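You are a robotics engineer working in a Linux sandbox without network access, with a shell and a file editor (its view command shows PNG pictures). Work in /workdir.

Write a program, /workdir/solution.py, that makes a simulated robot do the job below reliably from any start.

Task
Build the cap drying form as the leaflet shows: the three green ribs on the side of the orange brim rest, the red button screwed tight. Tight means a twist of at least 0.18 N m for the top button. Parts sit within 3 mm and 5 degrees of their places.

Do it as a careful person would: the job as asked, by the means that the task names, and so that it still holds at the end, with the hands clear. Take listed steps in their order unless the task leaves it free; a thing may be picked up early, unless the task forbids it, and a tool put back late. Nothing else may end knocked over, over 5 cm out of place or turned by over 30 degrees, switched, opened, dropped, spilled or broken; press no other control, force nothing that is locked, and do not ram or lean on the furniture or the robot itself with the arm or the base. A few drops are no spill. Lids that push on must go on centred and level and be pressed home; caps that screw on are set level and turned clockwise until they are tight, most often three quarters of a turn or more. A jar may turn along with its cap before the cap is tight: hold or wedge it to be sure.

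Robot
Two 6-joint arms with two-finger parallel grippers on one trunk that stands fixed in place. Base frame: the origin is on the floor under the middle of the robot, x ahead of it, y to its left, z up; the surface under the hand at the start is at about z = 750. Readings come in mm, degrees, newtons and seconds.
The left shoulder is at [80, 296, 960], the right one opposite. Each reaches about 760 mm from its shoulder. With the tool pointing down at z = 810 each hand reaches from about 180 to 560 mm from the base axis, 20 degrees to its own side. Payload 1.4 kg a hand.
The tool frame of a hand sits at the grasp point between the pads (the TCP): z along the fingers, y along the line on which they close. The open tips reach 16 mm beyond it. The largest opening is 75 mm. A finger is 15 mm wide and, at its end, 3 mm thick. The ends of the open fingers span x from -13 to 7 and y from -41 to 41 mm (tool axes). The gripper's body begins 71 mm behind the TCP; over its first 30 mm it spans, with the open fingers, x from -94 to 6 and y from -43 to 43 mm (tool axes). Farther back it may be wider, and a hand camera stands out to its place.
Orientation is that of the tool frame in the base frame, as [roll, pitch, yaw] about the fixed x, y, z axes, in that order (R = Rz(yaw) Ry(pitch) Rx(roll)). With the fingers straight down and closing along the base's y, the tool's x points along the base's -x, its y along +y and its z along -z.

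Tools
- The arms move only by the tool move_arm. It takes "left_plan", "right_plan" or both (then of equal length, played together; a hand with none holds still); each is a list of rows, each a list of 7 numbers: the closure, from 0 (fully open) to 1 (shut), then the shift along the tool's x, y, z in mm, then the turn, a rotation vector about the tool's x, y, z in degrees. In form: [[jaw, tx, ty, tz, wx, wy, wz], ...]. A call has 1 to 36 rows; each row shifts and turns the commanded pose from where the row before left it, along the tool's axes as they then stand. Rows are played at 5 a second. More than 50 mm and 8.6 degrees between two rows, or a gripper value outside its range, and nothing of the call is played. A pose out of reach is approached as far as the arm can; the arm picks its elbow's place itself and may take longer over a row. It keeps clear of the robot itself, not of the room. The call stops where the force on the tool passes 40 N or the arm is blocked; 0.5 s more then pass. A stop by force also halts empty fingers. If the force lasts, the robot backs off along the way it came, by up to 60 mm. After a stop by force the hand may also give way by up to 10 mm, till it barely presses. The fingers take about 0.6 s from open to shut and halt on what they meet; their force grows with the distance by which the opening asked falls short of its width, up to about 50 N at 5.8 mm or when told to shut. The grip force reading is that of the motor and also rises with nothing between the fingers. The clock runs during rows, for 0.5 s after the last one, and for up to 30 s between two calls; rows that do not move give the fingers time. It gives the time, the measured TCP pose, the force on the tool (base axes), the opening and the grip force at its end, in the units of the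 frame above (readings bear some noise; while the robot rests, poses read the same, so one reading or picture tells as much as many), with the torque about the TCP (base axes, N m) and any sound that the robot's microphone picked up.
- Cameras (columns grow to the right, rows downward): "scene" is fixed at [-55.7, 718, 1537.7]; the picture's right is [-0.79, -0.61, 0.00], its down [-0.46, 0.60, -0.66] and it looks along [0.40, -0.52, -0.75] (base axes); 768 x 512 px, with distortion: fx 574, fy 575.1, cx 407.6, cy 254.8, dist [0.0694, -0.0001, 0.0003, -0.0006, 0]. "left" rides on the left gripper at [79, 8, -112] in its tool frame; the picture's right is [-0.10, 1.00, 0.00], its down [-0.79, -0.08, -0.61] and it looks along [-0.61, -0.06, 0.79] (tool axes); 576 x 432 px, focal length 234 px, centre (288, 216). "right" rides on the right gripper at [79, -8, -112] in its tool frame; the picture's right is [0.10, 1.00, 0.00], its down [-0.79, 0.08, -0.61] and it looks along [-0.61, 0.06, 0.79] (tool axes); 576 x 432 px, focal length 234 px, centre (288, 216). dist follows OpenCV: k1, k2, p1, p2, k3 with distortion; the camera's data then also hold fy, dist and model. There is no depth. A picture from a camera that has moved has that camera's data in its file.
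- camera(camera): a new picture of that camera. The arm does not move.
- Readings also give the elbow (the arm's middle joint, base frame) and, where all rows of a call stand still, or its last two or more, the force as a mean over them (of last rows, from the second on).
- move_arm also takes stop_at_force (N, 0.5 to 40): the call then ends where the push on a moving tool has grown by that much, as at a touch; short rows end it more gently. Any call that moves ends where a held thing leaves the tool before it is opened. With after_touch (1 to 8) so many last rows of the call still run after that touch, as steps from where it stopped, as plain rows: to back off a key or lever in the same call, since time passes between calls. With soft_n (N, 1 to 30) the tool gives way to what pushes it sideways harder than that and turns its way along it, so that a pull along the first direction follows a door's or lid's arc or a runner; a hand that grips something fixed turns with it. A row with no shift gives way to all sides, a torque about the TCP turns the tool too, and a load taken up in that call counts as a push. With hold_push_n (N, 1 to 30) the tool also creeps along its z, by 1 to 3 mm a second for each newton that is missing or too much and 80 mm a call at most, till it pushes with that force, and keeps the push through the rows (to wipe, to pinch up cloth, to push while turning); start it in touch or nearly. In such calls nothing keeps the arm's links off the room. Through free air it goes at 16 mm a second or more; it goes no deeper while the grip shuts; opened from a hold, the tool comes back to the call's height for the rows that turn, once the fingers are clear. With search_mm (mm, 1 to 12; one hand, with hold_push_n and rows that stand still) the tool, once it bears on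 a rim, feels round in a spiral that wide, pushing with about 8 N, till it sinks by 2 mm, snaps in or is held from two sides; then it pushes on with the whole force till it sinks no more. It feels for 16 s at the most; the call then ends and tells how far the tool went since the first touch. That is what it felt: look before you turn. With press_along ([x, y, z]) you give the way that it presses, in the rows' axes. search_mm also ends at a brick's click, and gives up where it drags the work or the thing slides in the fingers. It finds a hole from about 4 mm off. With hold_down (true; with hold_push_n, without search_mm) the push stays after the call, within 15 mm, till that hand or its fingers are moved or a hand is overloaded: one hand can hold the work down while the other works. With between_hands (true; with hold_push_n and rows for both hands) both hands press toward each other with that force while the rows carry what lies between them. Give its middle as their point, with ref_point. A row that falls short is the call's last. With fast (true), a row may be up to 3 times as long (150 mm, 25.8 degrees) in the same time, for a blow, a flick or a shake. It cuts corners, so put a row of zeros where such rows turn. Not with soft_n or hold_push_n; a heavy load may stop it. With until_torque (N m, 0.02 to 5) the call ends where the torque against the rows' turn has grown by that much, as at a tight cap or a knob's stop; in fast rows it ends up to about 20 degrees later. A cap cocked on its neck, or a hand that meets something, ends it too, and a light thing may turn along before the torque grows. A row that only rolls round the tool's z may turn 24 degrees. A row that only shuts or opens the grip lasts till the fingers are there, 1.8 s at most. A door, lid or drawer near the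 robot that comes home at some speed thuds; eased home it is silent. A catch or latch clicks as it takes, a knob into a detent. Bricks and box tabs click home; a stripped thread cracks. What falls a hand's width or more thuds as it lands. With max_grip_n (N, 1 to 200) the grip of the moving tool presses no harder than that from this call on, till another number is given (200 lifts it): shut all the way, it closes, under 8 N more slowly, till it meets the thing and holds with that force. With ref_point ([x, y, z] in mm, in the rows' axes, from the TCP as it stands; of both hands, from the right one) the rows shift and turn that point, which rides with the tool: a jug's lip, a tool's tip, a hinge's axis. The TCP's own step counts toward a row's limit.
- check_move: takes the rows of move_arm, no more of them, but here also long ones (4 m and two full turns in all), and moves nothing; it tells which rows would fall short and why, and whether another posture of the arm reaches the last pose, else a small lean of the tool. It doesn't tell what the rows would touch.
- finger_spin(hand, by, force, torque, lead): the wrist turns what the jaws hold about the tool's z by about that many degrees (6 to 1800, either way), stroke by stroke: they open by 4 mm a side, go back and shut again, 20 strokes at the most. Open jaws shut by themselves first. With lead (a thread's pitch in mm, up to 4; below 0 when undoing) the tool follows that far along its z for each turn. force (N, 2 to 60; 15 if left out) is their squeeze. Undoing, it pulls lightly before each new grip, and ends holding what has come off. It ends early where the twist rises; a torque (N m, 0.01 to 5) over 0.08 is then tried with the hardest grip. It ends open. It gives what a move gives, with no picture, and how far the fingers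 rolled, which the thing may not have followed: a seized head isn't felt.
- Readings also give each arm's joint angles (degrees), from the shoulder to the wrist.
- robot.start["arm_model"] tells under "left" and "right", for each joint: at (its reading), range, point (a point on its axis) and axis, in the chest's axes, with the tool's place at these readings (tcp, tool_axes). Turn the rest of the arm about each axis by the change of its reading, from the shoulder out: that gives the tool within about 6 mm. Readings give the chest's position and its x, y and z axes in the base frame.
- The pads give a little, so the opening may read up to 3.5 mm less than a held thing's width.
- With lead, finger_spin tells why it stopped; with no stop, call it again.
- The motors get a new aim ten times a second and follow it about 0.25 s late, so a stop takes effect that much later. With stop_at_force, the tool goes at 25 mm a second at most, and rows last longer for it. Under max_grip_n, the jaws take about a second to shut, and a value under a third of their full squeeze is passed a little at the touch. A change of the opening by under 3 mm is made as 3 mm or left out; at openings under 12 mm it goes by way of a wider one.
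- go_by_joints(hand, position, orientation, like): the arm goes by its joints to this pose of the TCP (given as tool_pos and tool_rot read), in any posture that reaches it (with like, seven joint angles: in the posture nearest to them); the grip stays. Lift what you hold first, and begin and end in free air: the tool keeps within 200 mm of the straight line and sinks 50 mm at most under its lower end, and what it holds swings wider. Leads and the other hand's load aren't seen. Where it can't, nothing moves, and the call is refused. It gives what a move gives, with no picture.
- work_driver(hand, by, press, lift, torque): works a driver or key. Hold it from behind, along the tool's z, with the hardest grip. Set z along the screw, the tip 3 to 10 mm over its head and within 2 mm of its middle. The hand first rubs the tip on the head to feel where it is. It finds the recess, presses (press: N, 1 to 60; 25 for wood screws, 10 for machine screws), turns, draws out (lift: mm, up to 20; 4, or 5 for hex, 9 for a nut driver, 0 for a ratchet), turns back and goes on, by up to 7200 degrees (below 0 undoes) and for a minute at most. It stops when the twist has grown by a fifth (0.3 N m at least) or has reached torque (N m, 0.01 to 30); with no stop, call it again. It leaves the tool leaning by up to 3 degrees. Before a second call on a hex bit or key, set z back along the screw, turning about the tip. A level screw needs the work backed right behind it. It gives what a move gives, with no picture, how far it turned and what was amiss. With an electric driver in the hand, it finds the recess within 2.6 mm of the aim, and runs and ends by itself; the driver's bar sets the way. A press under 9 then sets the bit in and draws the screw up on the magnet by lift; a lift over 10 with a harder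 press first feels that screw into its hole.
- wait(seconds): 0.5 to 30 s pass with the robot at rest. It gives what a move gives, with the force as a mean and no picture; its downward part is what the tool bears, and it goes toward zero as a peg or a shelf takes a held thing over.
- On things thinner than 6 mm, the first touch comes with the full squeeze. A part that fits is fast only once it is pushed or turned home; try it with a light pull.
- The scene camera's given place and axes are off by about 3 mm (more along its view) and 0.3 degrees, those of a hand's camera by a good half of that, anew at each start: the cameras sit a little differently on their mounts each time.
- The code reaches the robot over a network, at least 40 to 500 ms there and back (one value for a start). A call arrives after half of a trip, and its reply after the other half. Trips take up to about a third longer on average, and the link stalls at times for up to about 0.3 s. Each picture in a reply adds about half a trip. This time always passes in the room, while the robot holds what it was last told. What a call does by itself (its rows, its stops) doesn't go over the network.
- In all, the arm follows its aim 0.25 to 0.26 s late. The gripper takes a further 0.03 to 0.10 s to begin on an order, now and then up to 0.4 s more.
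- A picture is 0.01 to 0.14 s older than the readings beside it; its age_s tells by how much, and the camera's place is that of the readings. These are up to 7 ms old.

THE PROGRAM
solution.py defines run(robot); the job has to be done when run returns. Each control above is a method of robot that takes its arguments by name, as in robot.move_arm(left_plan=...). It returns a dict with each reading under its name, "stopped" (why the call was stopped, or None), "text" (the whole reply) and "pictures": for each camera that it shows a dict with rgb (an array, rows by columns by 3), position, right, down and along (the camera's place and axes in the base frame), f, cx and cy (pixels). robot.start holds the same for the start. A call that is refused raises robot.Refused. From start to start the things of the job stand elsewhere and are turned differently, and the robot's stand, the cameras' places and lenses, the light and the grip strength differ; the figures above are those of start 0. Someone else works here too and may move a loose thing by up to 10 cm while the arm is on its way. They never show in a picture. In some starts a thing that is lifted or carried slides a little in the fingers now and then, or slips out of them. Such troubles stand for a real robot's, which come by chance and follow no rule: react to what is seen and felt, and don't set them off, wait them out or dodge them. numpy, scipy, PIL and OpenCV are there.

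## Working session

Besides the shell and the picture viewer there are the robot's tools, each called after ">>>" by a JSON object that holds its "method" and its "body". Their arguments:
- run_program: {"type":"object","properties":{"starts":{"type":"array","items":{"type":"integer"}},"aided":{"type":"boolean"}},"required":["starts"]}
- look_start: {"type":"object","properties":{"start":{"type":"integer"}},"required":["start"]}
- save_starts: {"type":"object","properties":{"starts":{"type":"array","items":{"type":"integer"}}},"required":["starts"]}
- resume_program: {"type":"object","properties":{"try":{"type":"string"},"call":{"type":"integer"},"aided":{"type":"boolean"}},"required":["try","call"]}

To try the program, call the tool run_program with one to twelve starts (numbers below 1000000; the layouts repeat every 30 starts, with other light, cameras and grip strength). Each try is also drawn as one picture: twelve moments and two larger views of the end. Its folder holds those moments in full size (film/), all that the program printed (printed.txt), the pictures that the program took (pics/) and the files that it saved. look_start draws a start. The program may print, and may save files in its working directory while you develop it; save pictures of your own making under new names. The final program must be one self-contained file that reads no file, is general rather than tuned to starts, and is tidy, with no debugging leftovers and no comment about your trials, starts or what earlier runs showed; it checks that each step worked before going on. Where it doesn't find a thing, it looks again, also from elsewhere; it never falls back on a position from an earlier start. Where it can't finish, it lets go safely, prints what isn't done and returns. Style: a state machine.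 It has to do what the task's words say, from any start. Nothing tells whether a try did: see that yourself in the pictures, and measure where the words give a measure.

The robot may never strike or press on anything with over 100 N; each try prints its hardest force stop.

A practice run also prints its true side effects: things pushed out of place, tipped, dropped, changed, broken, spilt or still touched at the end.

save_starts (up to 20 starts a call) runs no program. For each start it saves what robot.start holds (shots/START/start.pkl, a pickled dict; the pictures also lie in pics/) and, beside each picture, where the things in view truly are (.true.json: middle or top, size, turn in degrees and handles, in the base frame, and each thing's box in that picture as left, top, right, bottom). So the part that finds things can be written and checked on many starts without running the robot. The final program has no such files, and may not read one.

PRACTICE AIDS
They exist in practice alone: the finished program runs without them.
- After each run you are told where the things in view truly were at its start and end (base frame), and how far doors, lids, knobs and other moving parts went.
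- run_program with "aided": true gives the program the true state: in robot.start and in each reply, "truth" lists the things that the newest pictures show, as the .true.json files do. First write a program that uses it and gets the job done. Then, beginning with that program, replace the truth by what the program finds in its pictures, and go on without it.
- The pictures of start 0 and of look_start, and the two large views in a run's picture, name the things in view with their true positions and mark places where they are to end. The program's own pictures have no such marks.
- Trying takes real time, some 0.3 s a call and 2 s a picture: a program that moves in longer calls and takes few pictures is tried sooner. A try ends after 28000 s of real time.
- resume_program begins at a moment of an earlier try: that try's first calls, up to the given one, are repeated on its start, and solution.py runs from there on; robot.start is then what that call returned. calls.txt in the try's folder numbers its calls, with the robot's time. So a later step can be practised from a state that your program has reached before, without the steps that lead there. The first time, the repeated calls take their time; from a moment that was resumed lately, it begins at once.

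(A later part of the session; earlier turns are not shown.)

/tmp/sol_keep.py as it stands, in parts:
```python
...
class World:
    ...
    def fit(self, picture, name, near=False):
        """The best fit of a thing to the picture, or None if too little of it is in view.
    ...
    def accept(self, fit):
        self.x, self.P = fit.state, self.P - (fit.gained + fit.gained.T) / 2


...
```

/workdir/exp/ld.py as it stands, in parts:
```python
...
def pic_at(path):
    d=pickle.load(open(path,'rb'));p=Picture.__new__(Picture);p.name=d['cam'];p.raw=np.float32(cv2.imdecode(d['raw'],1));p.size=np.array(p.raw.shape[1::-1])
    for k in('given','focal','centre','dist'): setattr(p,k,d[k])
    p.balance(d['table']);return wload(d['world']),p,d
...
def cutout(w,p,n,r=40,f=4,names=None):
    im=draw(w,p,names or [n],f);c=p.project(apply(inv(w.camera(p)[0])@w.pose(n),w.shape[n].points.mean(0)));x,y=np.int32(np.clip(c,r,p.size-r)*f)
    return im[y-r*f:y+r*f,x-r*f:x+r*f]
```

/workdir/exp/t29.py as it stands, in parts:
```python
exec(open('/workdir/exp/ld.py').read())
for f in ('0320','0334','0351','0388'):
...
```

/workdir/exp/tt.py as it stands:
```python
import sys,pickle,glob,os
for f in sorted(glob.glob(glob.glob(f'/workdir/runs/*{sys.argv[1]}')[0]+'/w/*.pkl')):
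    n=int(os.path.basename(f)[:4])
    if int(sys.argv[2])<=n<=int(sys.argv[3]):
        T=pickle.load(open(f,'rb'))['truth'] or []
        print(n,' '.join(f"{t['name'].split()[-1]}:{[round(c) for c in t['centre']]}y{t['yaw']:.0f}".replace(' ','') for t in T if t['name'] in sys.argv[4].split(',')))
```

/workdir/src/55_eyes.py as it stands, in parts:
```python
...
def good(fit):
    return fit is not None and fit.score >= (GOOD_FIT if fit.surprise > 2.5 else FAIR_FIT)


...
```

```bash
cd /workdir && cat exp/lg.py | head -20; python3 exp/lg.py 024_start86 640 720 | cut -c1-200
```

```text
import sys,re
run,a,b=sys.argv[1],int(sys.argv[2]),int(sys.argv[3]);pat=sys.argv[4] if len(sys.argv)>4 else ''
import glob
for l in open(glob.glob(f'/workdir/runs/*{run}/log.txt')[0]):
    m=re.match(r'\s*(\d+)\s+(\d+) (.*)',l)
    if not m:
        if not pat: print(l.rstrip()[:150])
        continue
    if a<=int(m[1])<=b and re.search(pat,l):
        t=re.sub(r'\s+',' ',m[3]);t=re.sub(r'<(run|[a-z_]*exec|<module>|main|_[a-z_]*)\b\S*','',t).replace('[ ','[').replace(' ]',']')
        t=re.sub(r'tcp\[(-?\d+)\. (-?\d+)\. (-?\d+)\.\]',r'@\1,\2,\3',t)
        if 'L' not in sys.argv[5:]: t=re.sub(r' lag\[[^\]]*\]','',t)
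        t=re.sub(r'-?\d+\.\d\d+(?=[ \]])',lambda x:f'{float(x[0]):.1f}',t) if 'L' not in sys.argv[5:] and 'see' not in t else t
        print(m[1],t[:230])
640 see r check_hold button:0.80/0.5/26 
640 === STATE plan button right tilt180 lift0 slotNone cost8.5 cpu91
640 === STATE offer button left tilt42 lift0 slotNone cost13.8 cpu92
641 r travel<offer n36 @310,40,1132 F[0.1 0.5 -0.2] w26.9 
642 see r offer button:0.96/0.8/27 
642 === STATE take_over button left tilt42 lift0 slotNone cost13.8 cpu92
643 l jaws<approach n2 @247,435,1053 F[-0.8 -0.8 -1.] w45.4 
644 l travel<approach n31 @276,97,1144 F[-0.4 -1.2 -0.2] w45.4 
645 see l sight<approach button:0.81/1.9/29 
646 l slide<take n14 @289,76,1139 F[0.9 -0.7 -1.2] w45.4 
647 see l sight<take button:0.67/0.4/31 
648 l slide<take n14 @305,61,1135 F[0.6 -0.2 0.] w45.4 
649 see l take<seize button:0.77/1.9/29 
650 l slide<take n10 @305,60,1137 F[-0.5 -0.2 0.3] w45.4 
651 see l take<seize button:0.74/0.6/32 
652 l jaws<close_on n2 @305,61,1137 F[0.2 -0.8 0.1] w26.5 
653 r jaws<take_over n2 @310,39,1132 F[0.8 -0.2 0.] w44.8 
654 r withdraw<take_over n16 @312,-4,1124 F[0.8 1.1 -0.4] w44.8 
654 === STATE check_hold button left tilt42 lift0 slotNone cost13.8 cpu92
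655 see l check_hold button:0.75/1.1/29 
655 === STATE plan button left tilt42 lift0 slotNone cost13.8 cpu93
655 === STATE carry button left tilt44 lift0 slotNone cost3.9 cpu93
657 r travel<park n38 @244,-442,1062 F[-0.6 0.1 -1.1] w44.8 
658 see l carry<carry button:0.76/0.4/31 
659 l travel<carry n29 @389,230,1012 F[0.4 1.2 -0.4] w26.5 rel[-1.3 -0.0 24.2 0.1 0.3 -0.1] 
659 === STATE align button left tilt44 lift0 slotNone cost3.9 cpu93
660 see l watch<align foot:0.67/0.6/40 button:0.73/0.4/31 rel[-1.5 -0.37 23.79 0.11 0.52 -0.09] doubt 1.76
661 r travel<observe n33 @415,32,1015 F[-1.5 -0.6 -0.1] w44.8 rel[-1.3 -0.5 24.4 0.1 0.5 -0.1] 
662 see r watch<align foot:0.52/1.1/18 button:0.55/0.6/17 rel[-1.42 -0.43 24.35 -0.01 0.47 -0.07] doubt 0.79
663 see l watch<align foot:0.72/0.3/41 button:0.74/0.2/31 rel[-1.42 -0.48 24.42 -0.04 0.58 -0.04] doubt 0.73
664 l slide<hover n12 @390,232,1002 F[0.4 -0.6 0.] w26.5 rel[1.3 -0.0 14.7 -0.2 -0.3 0.2] 
665 see l watch<hover foot:0.70/0.6/45 button:0.71/0.2/31 rel[1.07 -0.3 14.69 -0.23 -0.26 0.25] doubt 0.83
666 see r watch<hover foot:0.48/0.8/17 button:0.54/0.4/18 rel[1.05 -0.3 14.69 -0.29 -0.32 0.23] doubt 0.66
667 l slide<hover n10 @391,230,1000 F[-0.2 0. -0.8] w26.5 rel[0.5 -1.7 12.8 -0.1 -0.2 -0.2] 
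668 see l watch<hover foot:0.71/0.4/45 button:0.74/0.2/31 rel[0.51 -1.68 12.71 -0.14 -0.17 -0.21] doubt 0.69
669 see r watch<hover foot:0.52/0.4/17 button:0.43/0.4/18 rel[0.49 -1.68 12.73 -0.17 -0.2 -0.21] doubt 0.62
670 l slide<hover n10 @389,230,999 F[0.9 0.2 0.4] w26.5 rel[-0.7 -0.4 11.6 0.0 0.1 -0.1] 
671 see l watch<hover foot:0.73/0.5/38 button:0.77/0.2/31 rel[-0.57 -0.33 11.6 0.04 0.11 0.04] doubt 0.66
672 see r watch<hover foot:0.51/0.3/18 button:0.69/0.8/18 rel[-0.64 -0.25 11.09 -3.28 -3.19 -0.07] doubt 1.11
672 === STATE insert button left tilt44 lift0 slotNone cost3.9 cpu95
673 l press<insert n14 @394,232,998 F[-0.7 -0.1 0.1] w26.5 rel[2.8 -1.4 9.5 -1. -0.6 -0.0] 
674 l press<insert n12 @390,232,998 F[1. -0.1 0.5] w26.5 rel[-0.6 1.3 9.4 -0.0 0.1 0.1] 
675 l press<insert n12 @392,231,998 F[-1.5 -0.4 -1.4] w26.5 rel[0.6 -1.0 9.7 -0.9 -0.8 -0.] 
676 l press<insert n12 @388,233,999 F[-0.8 -0.5 -0.4] w26.5 rel[-1.3 3.5 10.1 0.1 -0.0 0.3] 
677 l press<insert n12 @391,231,998 F[-0.8 0.4 0.7] w26.5 rel[0.7 0.0 9.6 -0.9 -0.8 0.2] 
677 === STATE start_thread button left tilt44 lift0 slotNone cost3.9 cpu95
678 r travel<park n33 @248,-444,1065 F[-0.1 0.8 -0.2] w44.8 rel[0.6 -0.0 9.6 -0.9 -0.8 0.2] 
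680 l start_thread n38 @396,237,998 F[-0.1 0.3 1.3] w26.5 rel[2.0 1.0 9.8 0.3 -0.2 -83.8] 
681 l slide<start_thread n12 @396,239,1005 F[0.5 0.1 -0.2] w26.5 rel[3.0 2.0 16.7 0.3 -0.2 -83.5] 
681 TROUBLE the button has not caught the thread
681 === STATE recover button left tilt44 lift0 slotNone cost3.9 cpu95
683 l slide<recover n60 @391,232,1005 F[0.2 0.8 -0.1] w26.5 rel[1. 1.1 16.1 0. 0.0 0.1] 
684 l slide<recover n11 @390,232,1011 F[0.3 -0.4 -0.2] w26.5 rel[-0.5 1.8 22.9 0.3 0.3 0.1] 
684 === STATE survey button left tilt44 lift0 slotNone cost3.9 cpu95
685 l travel<park n25 @247,435,1053 F[0. -0.9 -0.7] w26.5 
686 r travel<overlook n31 @320,124,953 F[-1.1 -1.6 -0.1] w44.8 
687 see r check_things<survey board:0.97/1.3/37 
687 see r check_things<survey foot:0.90/0.5/74 
687 === STATE plan button left tilt44 lift0 slotNone cost3.9 cpu96
687 === STATE carry button left tilt40 lift0 slotNone cost3.8 cpu96
688 r travel<park n31 @247,-444,1061 F[-0.2 -0.2 -0.5] w44.8 
689 see l carry<carry button:0.79/2.5/30 
690 l travel<carry n25 @392,231,1016 F[-0.6 0.2 0.4] w26.5 rel[1.2 -1.1 28.3 -0.3 -0.2 -0.1] 
690 === STATE align button left tilt40 lift0 slotNone cost3.8 cpu96
691 see l watch<align foot:0.50/2.8/39 button:0.76/0.5/31 rel[-1.34 -3.33 28.23 -0.07 0.33 -0.35] doubt 1.59
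692 r travel<observe n34 @363,107,1041 F[-0.7 -0.3 0.] w44.8 rel[-1.4 -3.4 28.2 -0.1 0.3 -0.4] 
693 see r watch<align foot:0.89/0.8/38 button:0.69/0.6/23 rel[-0.53 -4.25 26.69 -2.02 -1.55 -0.39] doubt 0.85
694 see l watch<align foot:- button:0.77/1.9/31 rel[-0.63 -4.11 27.12 -0.7 -0.11 -0.33] doubt 0.59
695 l slide<hover n13 @389,233,999 F[0.8 -0.6 -0.4] w26.5 rel[-0.3 0.5 11.3 0.1 0.0 0.1] 
696 see l watch<hover foot:0.42/1.0/38 button:0.76/0.2/31 rel[-0.83 0.04 11.3 0.09 0.06 0.07] doubt 0.69
697 see r watch<hover foot:0.84/0.2/39 button:0.64/1.4/23 rel[-0.59 -0.21 10.74 -0.02 -0.01 0.08] doubt 0.46
698 l slide<hover n10 @388,234,999 F[-0.6 -0.2 -0.3] w26.5 rel[-0.2 1.5 10.9 0.2 0.1 0.0] 
699 see l watch<hover foot:0.60/1.4/40 button:0.74/0.2/30 rel[-0.63 1.21 10.96 0.01 0.16 0.17] doubt 0.52
700 see r watch<hover foot:0.84/0.2/39 button:0.64/0.4/23 rel[-0.58 1.16 10.86 -0.04 0.12 0.16] doubt 0.42
701 l slide<hover n10 @389,233,1000 F[-0.4 -0.9 -0.7] w26.5 rel[0.2 0.1 12.1 0.1 -0.0 0.2] 
702 see l watch<hover foot:0.61/0.7/42 button:0.72/0.2/30 rel[0.47 0.29 12.08 0.03 0.02 0.21] doubt 0.49
703 see r watch<hover foot:0.87/0.2/38 button:0.56/0.8/23 rel[0.36 0.43 11.93 0.04 0.05 0.21] doubt 0.42
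703 === STATE insert button left tilt40 lift0 slotNone cost3.8 cpu98
704 l press<insert n12 @391,232,997 F[-1. 0.2 -0.2] w26.5 rel[1.2 -2.3 9.1 -0.6 -0.4 -0.2] 
705 l press<insert n12 @388,233,998 F[-0.5 -0.1 0.3] w26.5 rel[-0.4 0.9 10. -0.0 -0.1 -0.1] 
706 l press<insert n12 @390,233,997 F[0.1 0. -0.2] w26.5 rel[0.9 -0.9 8.8 -0.6 -0.4 -0.1] 
707 l press<insert n12 @387,233,997 F[-0.7 0.2 -0.4] w26.5 rel[-1.5 1.6 9.1 -0.0 0.0 -0.2] 
708 l press<insert n12 @389,234,997 F[0.7 -0.7 0.8] w26.5 rel[1.0 0.4 9. -0.6 -0.5 0.0] 
709 l press<insert n12 @386,233,998 F[-0.7 0.9 0.] w26.5 rel[-2.4 2.2 9.7 0.2 0.1 -0.2] 
710 l press<insert n12 @389,233,997 F[0.2 -0.1 0.6] w26.5 rel[-0.2 -0.0 9.0 -0.6 -0.4 0.0] 
710 === STATE start_thread button left tilt40 lift0 slotNone cost3.8 cpu99
711 r travel<park n35 @246,-444,1061 F[0.6 -0.9 0.1] w44.8 rel[-0.1 -0.1 9.0 -0.6 -0.4 0.0] 
713 l start_thread n37 @395,241,998 F[-1.4 -0.9 0.] w26.5 rel[0.2 1.1 9.6 0.1 -0.1 -80.8] 
714 l slide<start_thread n12 @396,241,1005 F[0.2 0.5 -0.3] w26.5 rel[1.2 0.8 17.3 0.2 -0.4 -80.7] 
714 TROUBLE the button has not caught the thread
714 === STATE recover button left tilt40 lift0 slotNone cost3.8 cpu99
716 l slide<recover n58 @390,234,1006 F[-1.8 0.5 0.4] w26.5 rel[1.6 -0.0 18.1 -0.0 -0.1 0.1] 
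717 l slide<recover n11 @389,233,1012 F[-1.6 0.9 0.6] w26.5 rel[-0.2 -0.0 24.4 -0. 0.3 -0.] 
717 === STATE survey button left tilt40 lift0 slotNone cost3.8 cpu99
718 l travel<park n25 @248,435,1055 F[-1.3 -0.5 -0.1] w26.5 
719 r travel<overlook n31 @320,127,955 F[0. -0.7 0.5] w44.8 
720 see r check_things<survey board:0.97/0.7/35 
720 see r check_things<survey foot:0.87/0.8/73 
720 === STATE plan button left tilt40 lift0 slotNone cost3.8 cpu99
720 === STATE carry button left tilt44 lift0 slotNone cost3.8 cpu99
```

```bash
cd /workdir && export OMP_NUM_THREADS=1 OPENBLAS_NUM_THREADS=1; python3 exp/lg.py 024_start86 0 640 'button|TROUB' | cut -c1-170 | tail -42; python3 exp/tt.py 024_start86 0 900 'top button' | awk '{if ($2!=p) print; p=$2}' | head -30
```

```text
32  found button 0.9 [428. -19. 772.] 0
34 see r check_things<survey button:- 
243 TROUBLE the hand does not get down to the green 3
246 see l check_things<survey button:- 
628 === STATE rescue button right tilt180 lift0 slotNone cost8.5 cpu90
633 see r sight<approach button:0.95/0.8/47 
635 see r sight<take button:0.87/1.4/48 
637 see r take<seize button:0.81/1.0/50 
639 === STATE check_hold button right tilt180 lift0 slotNone cost8.5 cpu91
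640 see r check_hold button:0.80/0.5/26 
640 === STATE plan button right tilt180 lift0 slotNone cost8.5 cpu91
640 === STATE offer button left tilt42 lift0 slotNone cost13.8 cpu92
10 button:[429,-19,767]y-169
256 button:[428,-19,767]y-169
292 button:[427,-18,767]y-169
498 button:[427,-19,767]y-169
542 button:[427,-18,767]y-169
640 button:[426,-18,803]y-169
642 button:[307,48,1134]y-174
660 button:[393,228,1000]y-153
662 button:[394,228,1001]y-153
665 button:[395,230,991]y-153
668 button:[396,229,989]y-153
671 button:[394,229,988]y-153
687 button:[249,435,1039]y-114
691 button:[396,229,1004]y-153
696 button:[394,232,988]y-152
699 button:[393,233,989]y-153
702 button:[394,233,990]y-153
720 button:[251,436,1041]y-114
724 button:[394,231,1003]y-153
729 button:[393,229,988]y-153
745 button:[249,434,1039]y-114
747 button:[249,435,1040]y-114
749 button:[394,229,1005]y-153
754 button:[394,229,989]y-153
757 button:[393,229,988]y-153
760 button:[393,231,988]y-152
774 button:[249,436,1039]y-114
778 button:[394,228,1005]y-152
783 button:[393,229,989]y-153
797 button:[249,435,1038]y-114
```

```bash
cd /workdir && export OMP_NUM_THREADS=1 OPENBLAS_NUM_THREADS=1; cat > exp/t30.py <<'EOF'
exec(open('/workdir/exp/ld.py').read())
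ims=[]
for n in (633,637,640,642,645,649,655,660):
    w,p,d=pic_at(f'runs/024_start86/w/{n:04d}.pkl')
    f=w.fit(p,'button')
    if good(f): w.accept(f)
    ims.append(cutout(w,p,'button',32,4))
im=np.vstack([np.hstack(ims[:4]),np.hstack(ims[4:])]);cv2.imwrite('v/m.png',im[:,:,::-1])
EOF
python3 exp/t30.py; sed -n 70,120p src/22_parts.py; cat src/20_shapes.py | sed -n 45,127p
```

```text
    return shape.solid(rod(89, 0, PLATE_THICKNESS, 32)).include(hub_shape(), np.eye(4))


def brim_shape():
    blade = np.array([[14, -13.7], [125.1, -55.9], [138.4, -55.9], [138.4, 55.9], [125.1, 55.9], [14, 13.7]])
    across = np.linspace(1, -1, 13)
    lip, on_edge = np.vstack([[[-55.9, 0], [55.9, 0]], np.c_[55.9 * across, 32.3 - 16.4 * across ** 2]]), rz(90) @ UPRIGHT
    shape = Shape().prism(eased(29.4, 0.8), 0, 21.6, 'orange', creases=False)
    shape.prism(square(12.3), 0, 21.6, 'orange', hole=True, sides=False, use=[1])
    shape.prism(blade, 0, 3.7, 'orange', creases=False, step=4)
    shape.prism(lip, 132.7, 138.4, 'orange', place=on_edge, creases=False, step=4)
    shape.solid(box(-14.7, 14.7, -14.7, 14.7, 0, 21.6)).solid(slab(blade, 0, 3.7))
    return shape.solid(apply(on_edge, slab(lip, 132.7, 138.4)))


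def rib_shape(paint, fullness):
    rays = circle(1, 60)[:16].clip(0)
    arc = rays / (rays ** fullness).sum(1)[:, None] ** (1 / fullness) * [69.6, 92.5] + [17.4, 0]
    profile = np.vstack([arc, [[17.4, 65.9], [39.9, 0]]])
    tab = rectangle(TAB_MIDDLE - 15, TAB_MIDDLE + 15, -TAB_LENGTH, 0)
    shape = Shape().prism(profile, -2.95, 2.95, paint, place=UPRIGHT, creases=False)
    shape.prism(tab, -2.8, 2.8, paint, place=UPRIGHT, creases=False)
    return shape.solid(apply(UPRIGHT, slab(profile, -2.95, 2.95))).solid(apply(UPRIGHT, slab(tab + [0, 0.5], -2.7, 2.7)))


def board_shape():
    outline = rectangle(-99.7, 99.7, -162.3, 162.3)
    shape = Shape().prism(outline, 0, 8, 'wood', creases=False, step=8).solid(slab(outline, 0, 8))
    for holder in HOLDERS:
        shape.solid(apply(holder, box(TAB_MIDDLE - 29, TAB_MIDDLE + 27, -8, 8, -13, 0)))
    return shape


SHAPES = {'foot': foot_shape(), 'sleeve': ring_shape(13.9, 49.5, 9.6, 'black'), 'brim': brim_shape(),
          'collar': ring_shape(16, 15.5, 9.4, 'blue'), 'plate': plate_shape(), 'green': rib_shape('green', 2.98),
          'yellow': rib_shape('yellow', 2.19), 'disc': ring_shape(25.9, 9.6, 4.7, 'white'), 'button': button_shape(),
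          'board': board_shape()}
SQUARE_PARTS = {'foot': post_shape(), 'plate': hub_shape()}


def kind(name):
    return name.split()[0]


def is_rib(name):
    return kind(name) in ('green', 'yellow')


def shape_of(name):
    return SHAPES[kind(name)]


    def hides(self, eye, points, grow):
        """Which points are hidden from the eye by this body, grown by so many millimetres."""
        ray = points - eye
        t = np.clip(ray @ (self.centre - eye) / (ray * ray).sum(1), 0, 1)
        out = np.linalg.norm(eye + t[:, None] * ray - self.centre, axis=1) < self.radius + max(grow, 0)
        if out.any():
            start = self.planes[:, :3] @ eye + self.planes[:, 3] - grow
            rate = ray[out] @ self.planes[:, :3].T
            rate[np.abs(rate) < 1e-9] = 1e-9
            t = -start / rate
            out[out] = np.where(rate < 0, t, 0).max(1).clip(0) < np.where(rate > 0, t, 1).min(1).clip(None, 1)
        return out

    def cloud(self, step):
        """Points all over the surface, about a step apart."""
        points = [self.corners]
        for a, b, c in self.facets:
            n = int(max(map(np.linalg.norm, (b - a, c - a, c - b))) * 2 / step) + 1
            i, j = np.triu_indices(n + 1)
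            points.append(a + np.outer(i, b - a) / n + np.outer(j - i, c - a) / n)
        points = np.vstack(points)
        return points[np.union1d(np.unique(points // step, axis=0, return_index=True)[1], range(len(self.corners)))]

    def distance(self, points):
        """A lower bound of the points' distances from the body; negative inside it."""
        return (points @ self.planes[:, :3].T + self.planes[:, 3]).max(1)


class Shape:
    """What a thing looks like (points on its edges) and what room it takes (convex solids)."""

    def __init__(self):
        self.solids, self.rows = [], np.zeros((0, 16))

    def solid(self, corners):
        self.solids.append(Solid(corners))
        return self

    def loft(self, rings, paint, place=np.eye(4), hole=False, use=None, sides=True, creases=True, step=2.5):
        """Adds the edges of the surface through anticlockwise rings, listed from the bottom up."""
        rings = np.array([apply(place, ring) for ring in rings])
        ahead = np.roll(rings, -1, axis=1)
        walls = normalised(np.cross(ahead[:-1] - rings[:-1], rings[1:] - rings[:-1])) * (-1 if hole else 1)
        cap = np.tile(place[:3, 2], (1, rings.shape[1], 1))
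        faces = np.concatenate([-cap, walls, cap])
        edges = [(rings[k], ahead[k], faces[k], faces[k + 1]) for k in (range(len(rings)) if use is None else use)]
        if sides:
            edges += [(rings[k], rings[k + 1], np.roll(walls[k], 1, axis=0), walls[k]) for k in range(len(walls))]
        rows = []
        for a, b, first, second in (edge for group in edges for edge in zip(*group)):
            length = np.linalg.norm(b - a)
            n = int(length / step + 0.61) or 1
            sharp = creases and first @ second < 0.8
            for t in (np.arange(n) + 0.5) / n:
                rows.append(np.r_[a + t * (b - a), (b - a) / length, first, second, sharp, hole,
                                  PAINTS.index(paint), length / n])
        return self.extend(rows)

    def prism(self, outline, z0, z1, paint, **options):
        return self.loft([at_height(outline, z0), at_height(outline, z1)], paint, **options)

    def lathe(self, profile, paint, n=40, **options):
        return self.loft([at_height(circle(r, n), z) for r, z in profile], paint, **options)

    def include(self, other, place):
        """Adds all of another shape."""
        for solid in other.solids:
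            self.solid(apply(place, solid.corners))
        turned = (vectors @ place[:3, :3].T for vectors in (other.along, other.first, other.second))
        return self.extend(np.hstack([apply(place, other.points), *turned, other.rows[:, 12:]]))

    def extend(self, rows):
        rows = self.rows = np.vstack([self.rows, rows])
        self.points, self.along, self.first, self.second = (rows[:, k:k + 3] for k in (0, 3, 6, 9))
        self.sharp, self.hole = rows[:, 12] > 0, rows[:, 13] > 0
        self.paint, self.length = rows[:, 14].astype(int), rows[:, 15]
        return self

    @property
    def middle(self):
        return self.points[self.paint != PAINTS.index('metal')].mean(0)
```

View /workdir/v/m.png

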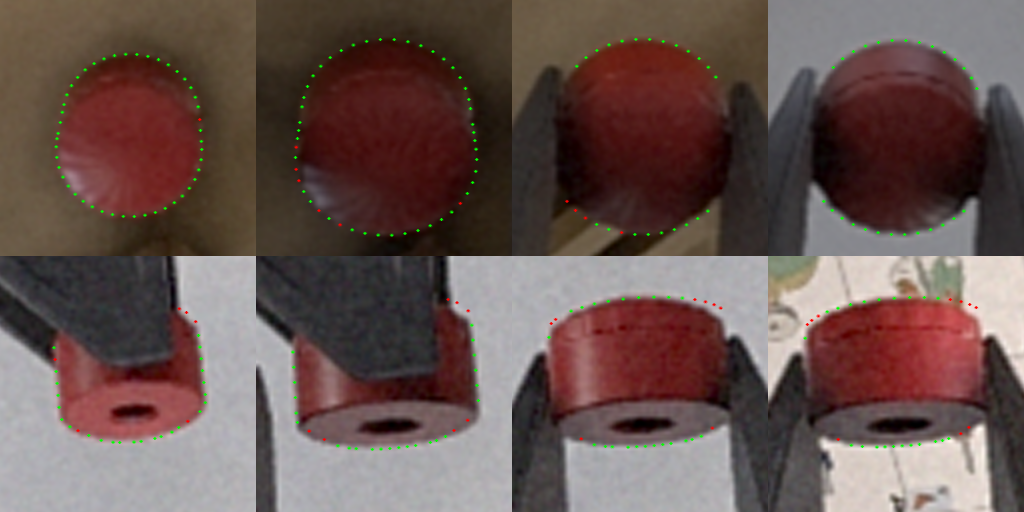

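```bash
cd /workdir && for s in 74 75 76 77 78 80 81; do echo "--- $s"; python3 exp/lg.py 024_start$s 45 2000 'found|DROP|TROUB|views|STATE (rescue|offer|seek)' | cut -c1-120; done
```

```text
--- 74
53 DROP sleeve [533.9 -17.2 865.8]
55 TROUBLE forced drop
58  found sleeve 0.8 [518. 31. 759.] -109
60 === STATE rescue sleeve right tilt75 lift0 slotNone cost9.3 cpu23
72 === STATE offer sleeve left tilt62 lift0 slotNone cost14.3 cpu27
203 TROUBLE the left arm was stopped: stopped in row 5 (left hand): the held thing left the tool; the commanded pose is 
206  found plate 0.9 [486. 353. 757.] 18
368 TROUBLE the green 1 is not where it was
--- 75
201 TROUBLE the green 3 is not where it was
406 DROP yellow 5 [372.6 234.3 894.5]
408 TROUBLE forced drop
411 === STATE seek_rib yellow 5 left tilt30 lift0 slot4 cost8.1 cpu56
419  views 3 0.7 [342. 230. 904.] nz 0.0 [0.8 1.1 0.9 0.4 0.4 0.5]
419 === STATE rescue yellow 5 right tilt105 lift0 slotNone cost7.1 cpu70
434 === STATE offer yellow 5 left tilt10 lift0 slotNone cost13.5 cpu73
--- 76
597 DROP disc [586.0 -165.1 815.3]
599 TROUBLE forced drop
602  found disc 1.0 [587. -165. 757.] 0
--- 77
613 DROP button [516.1 -104.2 841.5]
615 TROUBLE forced drop
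620  found button 1.0 [513. -101. 756.] 0
--- 78
83 TROUBLE the brim is not where it was
85  found brim 0.8 [398. 488. 757.] 88
100 DROP brim [399.2 462.0 833.9]
102 TROUBLE forced drop
105  found brim 0.9 [396. 464. 760.] 77
243 TROUBLE the green 2 is not where it was
--- 80
169 DROP plate [539.3 314.2 892.2]
171 TROUBLE forced drop
174  found plate 0.9 [539. 313. 758.] 89
215 TROUBLE the green 3 is not where it was
--- 81
127 DROP collar [608.0 -140.7 828.6]
129 TROUBLE forced drop
132  found collar 0.9 [585. -146. 755.] 0
260 DROP green 2 [360.1 -62.1 842.8]
262 TROUBLE forced drop
267 === STATE seek_rib green 2 left tilt20 lift0 slot1 cost9.6 cpu40
275  views 4 0.5 [370. -57. 789.] nz -0.0 [2.1 1.1 1.8 0.3 0.9 0.3]
278  views 5 0.5 [373. -61. 788.] nz -0.1 [1.5 1.1 2.0 0.3 1.0 0.3]
281  views 5 0.5 [372. -66. 785.] nz 0.1 [0.8 0.8 1.0 0.2 0.5 0.3]
283  views 5 0.7 [371. -67. 785.] nz -0.0 [0.8 0.8 0.9 0.2 0.4 0.2]
283  views 5 0.7 [371. -67. 785.] nz -0.0 [0.8 0.8 0.9 0.2 0.4 0.2]
283  views 5 0.5 [372. -64. 782.] nz 0.0 [0.9 0.8 1.2 0.3 0.9 0.3]
283  views 5 0.6 [372. -70. 782.] nz -0.0 [0.9 0.8 0.9 0.2 0.7 0.2]
283  views 5 0.7 [371. -67. 786.] nz -0.0 [0.8 0.8 0.9 0.2 0.5 0.2]
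283  views 5 0.5 [370. -64. 785.] nz 0.0 [1.5 0.9 1.7 0.4 1.3 0.3]
283 === STATE rescue green 2 right tilt105 lift0 slotNone cost5.5 cpu75
296 === STATE offer green 2 left tilt20 lift0 slotNone cost9.0 cpu78
346 TROUBLE the green 2 does not go on
379 TROUBLE the green 2 does not go on
415 TROUBLE the green 2 does not go on
```

```bash
cd /workdir && python3 exp/lg.py 024_start63 56 96 | cut -c1-170
```

```text
56 l travel<carry n25 @306,121,1047 F[0.2 -0.6 -0.8] w26.6 rel[0.4 -0.4 232.9 -0.4 -0.4 -0.1] 
56 === STATE align sleeve left tilt62 lift0 slotNone cost8.1 cpu16
57 see l watch<align foot:0.59/1.9/41 sleeve:0.90/0.5/58 rel[-1.44 -1.87 234.23 -1.15 -0.46 -0.18] doubt 1.37
58 r travel<observe n35 @278,78,1037 F[-0.1 -1. -0.2] w75.0 rel[-1.4 -1.9 234.1 -1.1 -0.5 -0.2] 
59 see r watch<align foot:0.62/0.8/64 sleeve:0.78/2.1/63 rel[-1.32 -1.71 234.43 -1.15 -0.16 0.08] doubt 0.48
60 see l watch<align foot:0.60/0.1/40 sleeve:0.82/0.5/58 rel[-1.31 -1.68 234.36 -1.23 -0.17 0.08] doubt 0.45
61 l slide<hover n13 @307,121,1032 F[0.5 0.1 -0.2] w26.6 rel[0.1 -0.0 218.1 0.0 0.1 0.2] 
62 see l watch<hover foot:0.69/0.6/55 sleeve:0.83/0.4/58 rel[0.2 0.12 217.88 0.06 0.07 0.21] doubt 0.61
63 see r watch<hover foot:0.62/0.4/64 sleeve:0.81/1.1/55 rel[0.15 0.6 217.99 0.41 0.17 0.27] doubt 0.33
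64 l slide<hover n14 @307,122,1010 F[-0.2 0.4 -0.4] w26.6 rel[0.4 0.2 196.1 0.1 -0.4 -0.2] 
65 see l watch<hover foot:0.81/0.7/45 sleeve:0.87/0.4/58 rel[0.13 0.11 196.13 0.03 -0.54 -0.2] doubt 0.69
66 see r watch<hover foot:0.61/0.3/40 sleeve:0.75/0.5/57 rel[0.1 0.32 196.04 0.2 -0.51 -0.26] doubt 0.29
67 l slide<hover n10 @307,122,1009 F[-0.3 0.1 -1.] w26.6 rel[-0.8 0.3 195.6 0.1 0.3 0.1] 
68 see l watch<hover foot:0.84/0.9/45 sleeve:0.83/0.2/58 rel[-1.13 0.1 195.58 0.1 0.22 0.13] doubt 0.46
69 see r watch<hover foot:0.66/0.3/38 sleeve:0.75/0.7/55 rel[-1.13 0.08 195.46 0.16 0.22 0.11] doubt 0.27
70 l slide<hover n10 @306,122,1009 F[-0.8 0.1 -1.2] w26.6 rel[-1.4 0.6 195.6 0.1 0.4 -0.1] 
71 see l watch<hover foot:0.85/1.5/45 sleeve:0.84/0.1/58 rel[-1.97 0.24 195.65 0.08 0.36 -0.15] doubt 0.44
72 see r watch<hover foot:0.65/0.3/38 sleeve:0.72/0.2/55 rel[-1.97 0.24 195.65 0.12 0.36 -0.15] doubt 0.26
72 === STATE insert sleeve left tilt62 lift0 slotNone cost8.1 cpu18
73 l press<insert n13 @308,121,1004 F[0.3 0.6 -1.1] w26.6 rel[0.7 -0.7 190.1 -0.1 -0.2 0.0] 
74 l press<insert n11 @308,122,1000 F[-0.1 0.4 -0.3] w26.6 rel[0.2 -0.2 186.5 -0.1 -0.1 0.0] 
75  TEXT move_arm stopped in row 9 (left hand): the held thing left the tool; the commanded pose is now the measured one left joints allow a turn about the tool's z of: [
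75 l press<insert n11 @307,122,996 F[-1. 1. -0.5] w0.0 rel[-0.7 0.5 182.5 -0.0 0.1 -0.1] stopped in row 9 (left hand): the held thing left the tool; the commanded pose is
75 TROUBLE the left arm was stopped: stopped in row 9 (left hand): the held thing left the tool; the commanded pose is now the measured one
75 === STATE recover sleeve left tilt62 lift0 slotNone cost8.1 cpu18
76 l jaws<clear n2 @307,122,996 F[0.4 1. -0.1] w20.0 
77 l withdraw<clear n16 @307,121,1043 F[-0.2 -0.4 -0.2] w20.0 
77 === STATE survey sleeve left tilt62 lift0 slotNone cost8.1 cpu19
79 l travel<park n38 @253,427,1046 F[0. 0.7 -0.3] w20.0 
80 r travel<overlook n23 @254,41,970 F[-0.4 -1. -1.8] w75.0 
81 see r check_things<survey board:0.93/1.1/44 
81 see r check_things<survey plate:0.70/2.2/147 
81 see r check_things<survey brim:0.78/0.6/36 
81 see r check_things<survey foot:0.71/1.3/212 
81 see r check_things<survey disc:- 
81 see r check_things<survey collar:- 
81 see r check_things<survey button:- 
81 === STATE plan sleeve left tilt62 lift0 slotNone cost8.1 cpu19
81 === STATE pick sleeve right tilt62 lift0 slotNone cost7.2 cpu20
82 r jaws<pick n2 @254,41,969 F[-0.2 -0.7 -0.5] w57.9 rel[0.2 0.6 -0.8 0.1 0.1 -0.4] 
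83 r travel<pick n36 @305,114,842 F[0.2 0.5 0.3] w57.9 rel[0.2 0.6 -0.8 0.1 0.1 -0.4] 
84 see r sight<pick sleeve:0.80/1.4/76 rel[-1.06 1.17 0.62 0.61 -0.7 -0.71] doubt 2.03
85 r slide<take n14 @303,114,822 F[0. 0.1 0.] w57.9 rel[-1.1 1.2 0.6 0.6 -0.7 -0.7] 
86 see r sight<take sleeve:0.74/1.2/71 rel[-1.38 1.27 0.68 0.59 -0.59 -0.79] doubt 1.97
87 r slide<take n13 @302,114,804 F[-0.4 -0.4 0.4] w57.9 rel[-1.4 1.3 0.7 0.6 -0.6 -0.8] 
88 see r take<pick sleeve:0.75/0.4/70 rel[-1.43 1.23 0.68 0.6 -0.56 -0.8] doubt 1.95
89 r jaws<close_on n2 @301,114,804 F[-0.3 0.4 0.2] w26.6 rel[-1.4 1.2 0.7 0.6 -0.6 -0.8] 
89 === STATE lower sleeve right tilt62 lift0 slotNone cost7.2 cpu22
90 r press<lower n11 @304,115,804 F[-2. -1.9 2.6] w26.6 rel[0.6 1.8 0.7 0.7 -0.5 -0.3] 
90 === STATE release sleeve right tilt62 lift0 slotNone cost7.2 cpu22
91 r release n10 @303,115,804 F[0.7 -0.1 0.4] w26.6 rel[0.0 2.2 0.9 0.7 -0.6 -0.3] 
92 r jaws<release n2 @303,115,804 F[-0.3 -0.4 -0.3] w43.5 rel[-0.1 2.3 0.9 0.7 -0.6 -0.3] 
93 r withdraw<release n16 @302,114,844 F[0. -1.2 -0.7] w43.5 rel[-0. 0. 0. 0. 0. -0.] 
93 === STATE verify sleeve right tilt62 lift0 slotNone cost7.2 cpu22
94 see r verify foot:0.82/3.2/119 sleeve:0.84/0.6/76 rel[0.16 0.06 0.18 0.18 -0.57 0.09] doubt 0.65
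94 === STATE plan sleeve right tilt62 lift0 slotNone cost7.2 cpu22
94 === STATE pick brim left tilt12 lift0 slotNone cost6.2 cpu23
94 TROUBLE no free way for the right arm
94 === STATE recover brim left tilt12 lift0 slotNone cost6.2 cpu24
95 r withdraw<clear n16 @302,113,886 F[0.1 0.4 -0.8] w43.5 
95 === STATE survey brim left tilt12 lift0 slotNone cost6.2 cpu24
96 r travel<overlook n29 @254,41,974 F[-0.5 1.7 0.] w43.5 
```

```bash
cd /workdir && python3 exp/lg.py 024_start63 100 345 'STATE|TROUB|press|jaws|found' | grep -v "STATE \(plan\|survey\|recover\)" | cut -c1-140 | head -100
```

```text
106 l jaws<close_on n2 @224,463,782 F[0.1 0.3 1.1] w29.3 
107 === STATE carry brim left tilt20 lift0 slotNone cost6.4 cpu25
111 === STATE lower brim left tilt20 lift0 slotNone cost6.4 cpu26
112 l press<lower n20 @261,294,782 F[0.9 0.8 2.4] w29.1 rel[1.9 -1.1 1. -0.1 -0.6 -0.1] 
113 l press<lower n11 @261,294,782 F[-0.2 0.6 6.4] w29.1 rel[1.5 -1.1 0.9 0.0 -0.6 -0.0] 
114 l press<lower n27 @261,294,782 F[-0.5 -0.6 5.5] w29.1 rel[2.0 -1.4 0.9 0. -0.6 0.3] 
115 l press<lower n27 @262,293,782 F[0.1 -0.3 6.9] w29.1 rel[1.2 -2.2 0.9 -0.1 -0.6 -0.1] 
115 === STATE release brim left tilt20 lift0 slotNone cost6.4 cpu26
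117 l jaws<release n2 @263,293,782 F[-1.3 1.1 -0.8] w45.1 rel[1.3 -2.6 1.5 -0.3 -0.7 -0.2] 
118 === STATE pick brim right tilt48 lift45 slotNone cost11.1 cpu26
120 r jaws<pick n2 @247,-431,1049 F[-0.4 0.1 0.4] w59.5 
128 r jaws<close_on n2 @258,286,781 F[-0.5 0.5 -0.4] w29.1 
129 === STATE carry brim right tilt48 lift45 slotNone cost11.1 cpu28
131 === STATE align brim right tilt48 lift45 slotNone cost11.1 cpu28
146 === STATE insert brim right tilt48 lift45 slotNone cost11.1 cpu30
147 r press<insert n12 @306,113,978 F[-0.7 -0.7 -0.4] w29.1 rel[-0.1 0.1 140. -0.1 -0.0 0.1] 
148 r press<insert n11 @306,112,978 F[-0.9 -1.4 0.6] w29.1 rel[-0.2 -0.5 139.8 0.1 -0.3 -0.1] 
149 r press<insert n12 @306,113,978 F[-1. 0.1 -0.3] w29.1 rel[-0.2 -0.3 140.3 0.0 0.0 -0.0] 
150 r press<insert n12 @305,113,978 F[0. -1.5 0.4] w29.1 rel[-0.3 0.5 139.8 0.1 -0.1 0.1] 
151 r press<insert n12 @306,113,978 F[-0.3 0. -0.6] w29.1 rel[-0.2 0.2 140.2 -0.0 0.0 0.1] 
152 r press<insert n28 @306,113,974 F[-1. 0.4 1.3] w29.1 rel[-0.1 -0.3 136.1 0.2 0.1 -0.2] 
152 === STATE lower brim right tilt48 lift45 slotNone cost11.1 cpu30
153 r press<lower n20 @309,117,971 F[-4.3 -5.5 8.5] w29.1 rel[7.3 -0.5 133.8 1.0 -4.5 -1.6] 
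154 r press<lower n11 @311,118,971 F[-5.7 -5.9 8.9] w29.1 rel[9.1 -0.8 133.4 1.1 -5.0 -2.] 
155 r press<lower n27 @309,118,968 F[-4. -5.5 9.1] w29.1 rel[8.4 0.1 130.8 0.9 -4.7 -1.7] 
156 r press<lower n27 @310,118,967 F[-4.5 -7. 8.5] w29.1 rel[9.1 -0.7 129.1 0.7 -4.7 -1.5] 
157 r press<lower n27 @308,114,942 F[-3.1 -3.2 2.8] w29.1 rel[2.5 -1.4 103.8 0.4 -1.7 -1.1] 
158 r press<lower n33 @308,114,920 F[-5.1 -5.9 3.7] w29.1 rel[3.0 -0.8 81.8 0.3 -1.8 -0.7] 
159 r press<lower n31 @307,113,902 F[-4.7 -6.6 5.] w29.1 rel[2.4 -1.1 63.9 0.4 -1.8 -1.0] 
160 r press<lower n27 @307,114,901 F[-3.5 -7.1 4.6] w29.1 rel[2.4 -0.3 62.9 0.3 -1.7 -0.9] 
161 r press<lower n27 @307,114,900 F[-4.6 -6.6 4.6] w29.1 rel[2.3 -0.4 62.1 0.4 -1.6 -0.9] 
162 r press<lower n27 @307,113,899 F[-4.1 -6.3 4.8] w29.1 rel[2.0 -0.6 60.9 0.4 -1.6 -1.0] 
163 r press<lower n27 @307,114,898 F[-4.8 -7.2 3.2] w29.1 rel[2.0 -0.6 59.8 0.5 -1.5 -1.1] 
164 r press<lower n27 @307,113,897 F[-4.1 -4.2 2.5] w29.1 rel[1.8 -0.6 58.9 0.5 -1.4 -1.1] 
164 TROUBLE the brim sticks on its way down
169 === STATE carry brim right tilt48 lift45 slotNone cost6.6 cpu31
172 === STATE align brim right tilt48 lift45 slotNone cost6.6 cpu32
183 === STATE insert brim right tilt48 lift45 slotNone cost6.6 cpu33
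184 r press<insert n13 @293,78,977 F[0.3 0.2 -1.5] w29.1 rel[0.2 0.4 138.0 0.1 -0.1 0.0] 
185 r press<insert n12 @293,78,974 F[0.6 -0.8 -1.] w29.1 rel[0.3 -0.2 134.1 -0. -0.2 -0.1] 
185 === STATE lower brim right tilt48 lift45 slotNone cost6.6 cpu33
186 r press<lower n20 @293,78,936 F[-0.4 0.5 0.3] w29.1 rel[-0.0 -0.1 96.9 0.0 -0.6 -0.1] 
187 r press<lower n20 @292,78,898 F[1.3 0.4 -1.5] w29.1 rel[0.0 0.6 59.0 0.1 -0.4 -0.1] 
188 r press<lower n13 @293,78,893 F[-1.3 -2.8 1.8] w29.1 rel[0.5 -0.0 53.8 -0.1 -0.8 -0.2] 
189 r press<lower n11 @293,78,893 F[-1.3 -2.4 2.5] w29.1 rel[0.5 0.1 53.6 0.0 -0.9 -0.0] 
190 r press<lower n27 @293,78,893 F[-2.8 -3. 2.4] w29.1 rel[0.5 0.3 53.6 -0.1 -0.8 -0.1] 
191 r press<lower n27 @292,78,893 F[-2. -2.4 0.7] w29.1 rel[0.3 0.5 53.7 0.3 -0.8 -0.1] 
191 TROUBLE the brim sticks on its way down
196 === STATE carry brim right tilt38 lift66 slotNone cost8.5 cpu34
199 === STATE align brim right tilt38 lift66 slotNone cost8.5 cpu35
213 === STATE insert brim right tilt38 lift66 slotNone cost8.5 cpu36
214 r press<insert n13 @294,79,981 F[1.2 0.7 -0.6] w29.1 rel[0.9 -0.2 141.6 0.1 -0.4 -0.1] 
215 r press<insert n11 @293,79,977 F[-1.6 -0.9 -0.4] w29.1 rel[-0.1 0.8 137.9 -0.1 -0.2 -0.0] 
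216 r press<insert n11 @293,78,973 F[-0.3 0.2 -1.3] w29.1 rel[-0.2 0.0 133.8 -0.0 -0.1 0.0] 
216 === STATE lower brim right tilt38 lift66 slotNone cost8.5 cpu36
217 r press<lower n20 @293,78,936 F[0.3 0. -0.4] w29.1 rel[-0.1 0.1 96.4 -0.1 -0.4 0.1] 
218 r press<lower n17 @293,78,908 F[-1.3 -0.6 -0.4] w29.1 rel[-0.2 0.1 68.2 -0.1 -0.3 0.0] 
218 === STATE release brim right tilt38 lift66 slotNone cost8.5 cpu36
222 r jaws<release n2 @293,78,908 F[0.3 -0.7 -0.6] w45.1 rel[0. 0.1 68.3 0.1 -0.3 0.1] 
223 === STATE verify brim right tilt38 lift66 slotNone cost8.5 cpu36
224 === STATE take_post brim right tilt38 lift66 slotNone cost8.5 cpu37
226 l jaws<take_post n2 @254,426,1043 F[-0.4 -0.4 -0.4] w55.0 
236 l jaws<take_post n2 @296,81,918 F[0.6 1. 2.2] w11.8 
236 === STATE drag foot left tilt35 lift0 slotNone cost10.4 cpu38
244 l jaws<drag n2 @301,95,920 F[0.2 0.5 -0.2] w44.8 
247 TROUBLE the foot is not where it was
250 === STATE take_post foot left tilt35 lift0 slotNone cost10.4 cpu40
252 l jaws<take_post n2 @254,426,1044 F[0.8 0. -0.7] w54.7 
262 l jaws<take_post n2 @298,88,920 F[-0.2 -0.9 -0.2] w11.8 
262 === STATE drag foot left tilt35 lift0 slotNone cost10.4 cpu41
270 l jaws<drag n2 @306,96,922 F[-0.4 -0.6 0.4] w44.8 
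273 === STATE take_post foot left tilt35 lift0 slotNone cost10.4 cpu42
274 l jaws<take_post n2 @273,129,952 F[0. -0.3 -0.8] w54.7 
284 l jaws<take_post n2 @297,88,918 F[-1.1 -1.1 0.6] w11.8 
284 === STATE drag foot left tilt35 lift0 slotNone cost10.4 cpu43
292 l jaws<drag n2 @304,98,922 F[-0.4 -0.8 -0.5] w45.0 
295 === STATE take_post foot left tilt35 lift0 slotNone cost10.4 cpu44
296 l jaws<take_post n2 @273,130,953 F[0.4 0.8 0.] w54.9 
306 l jaws<take_post n2 @297,89,918 F[-0.3 -0.5 0.1] w11.8 
306 === STATE drag foot left tilt35 lift0 slotNone cost10.4 cpu45
314 l jaws<drag n2 @304,98,921 F[-0.2 -0.1 -0.1] w45.0 
317 === STATE take_post foot left tilt35 lift0 slotNone cost10.4 cpu46
318 l jaws<take_post n2 @273,129,953 F[0.2 -0.9 0.6] w54.9 
328 l jaws<take_post n2 @299,87,921 F[0.4 -0.9 0.5] w11.8 
328 === STATE drag foot left tilt35 lift0 slotNone cost10.4 cpu47
336 l jaws<drag n2 @305,96,924 F[0.6 -0.3 -0.2] w44.8 
339 TROUBLE the foot is not where it was
342 === STATE pick collar left tilt54 lift23 slotNone cost9.9 cpu49
344 l jaws<pick n2 @253,426,1043 F[0.3 -0.4 0.1] w61.8 
```

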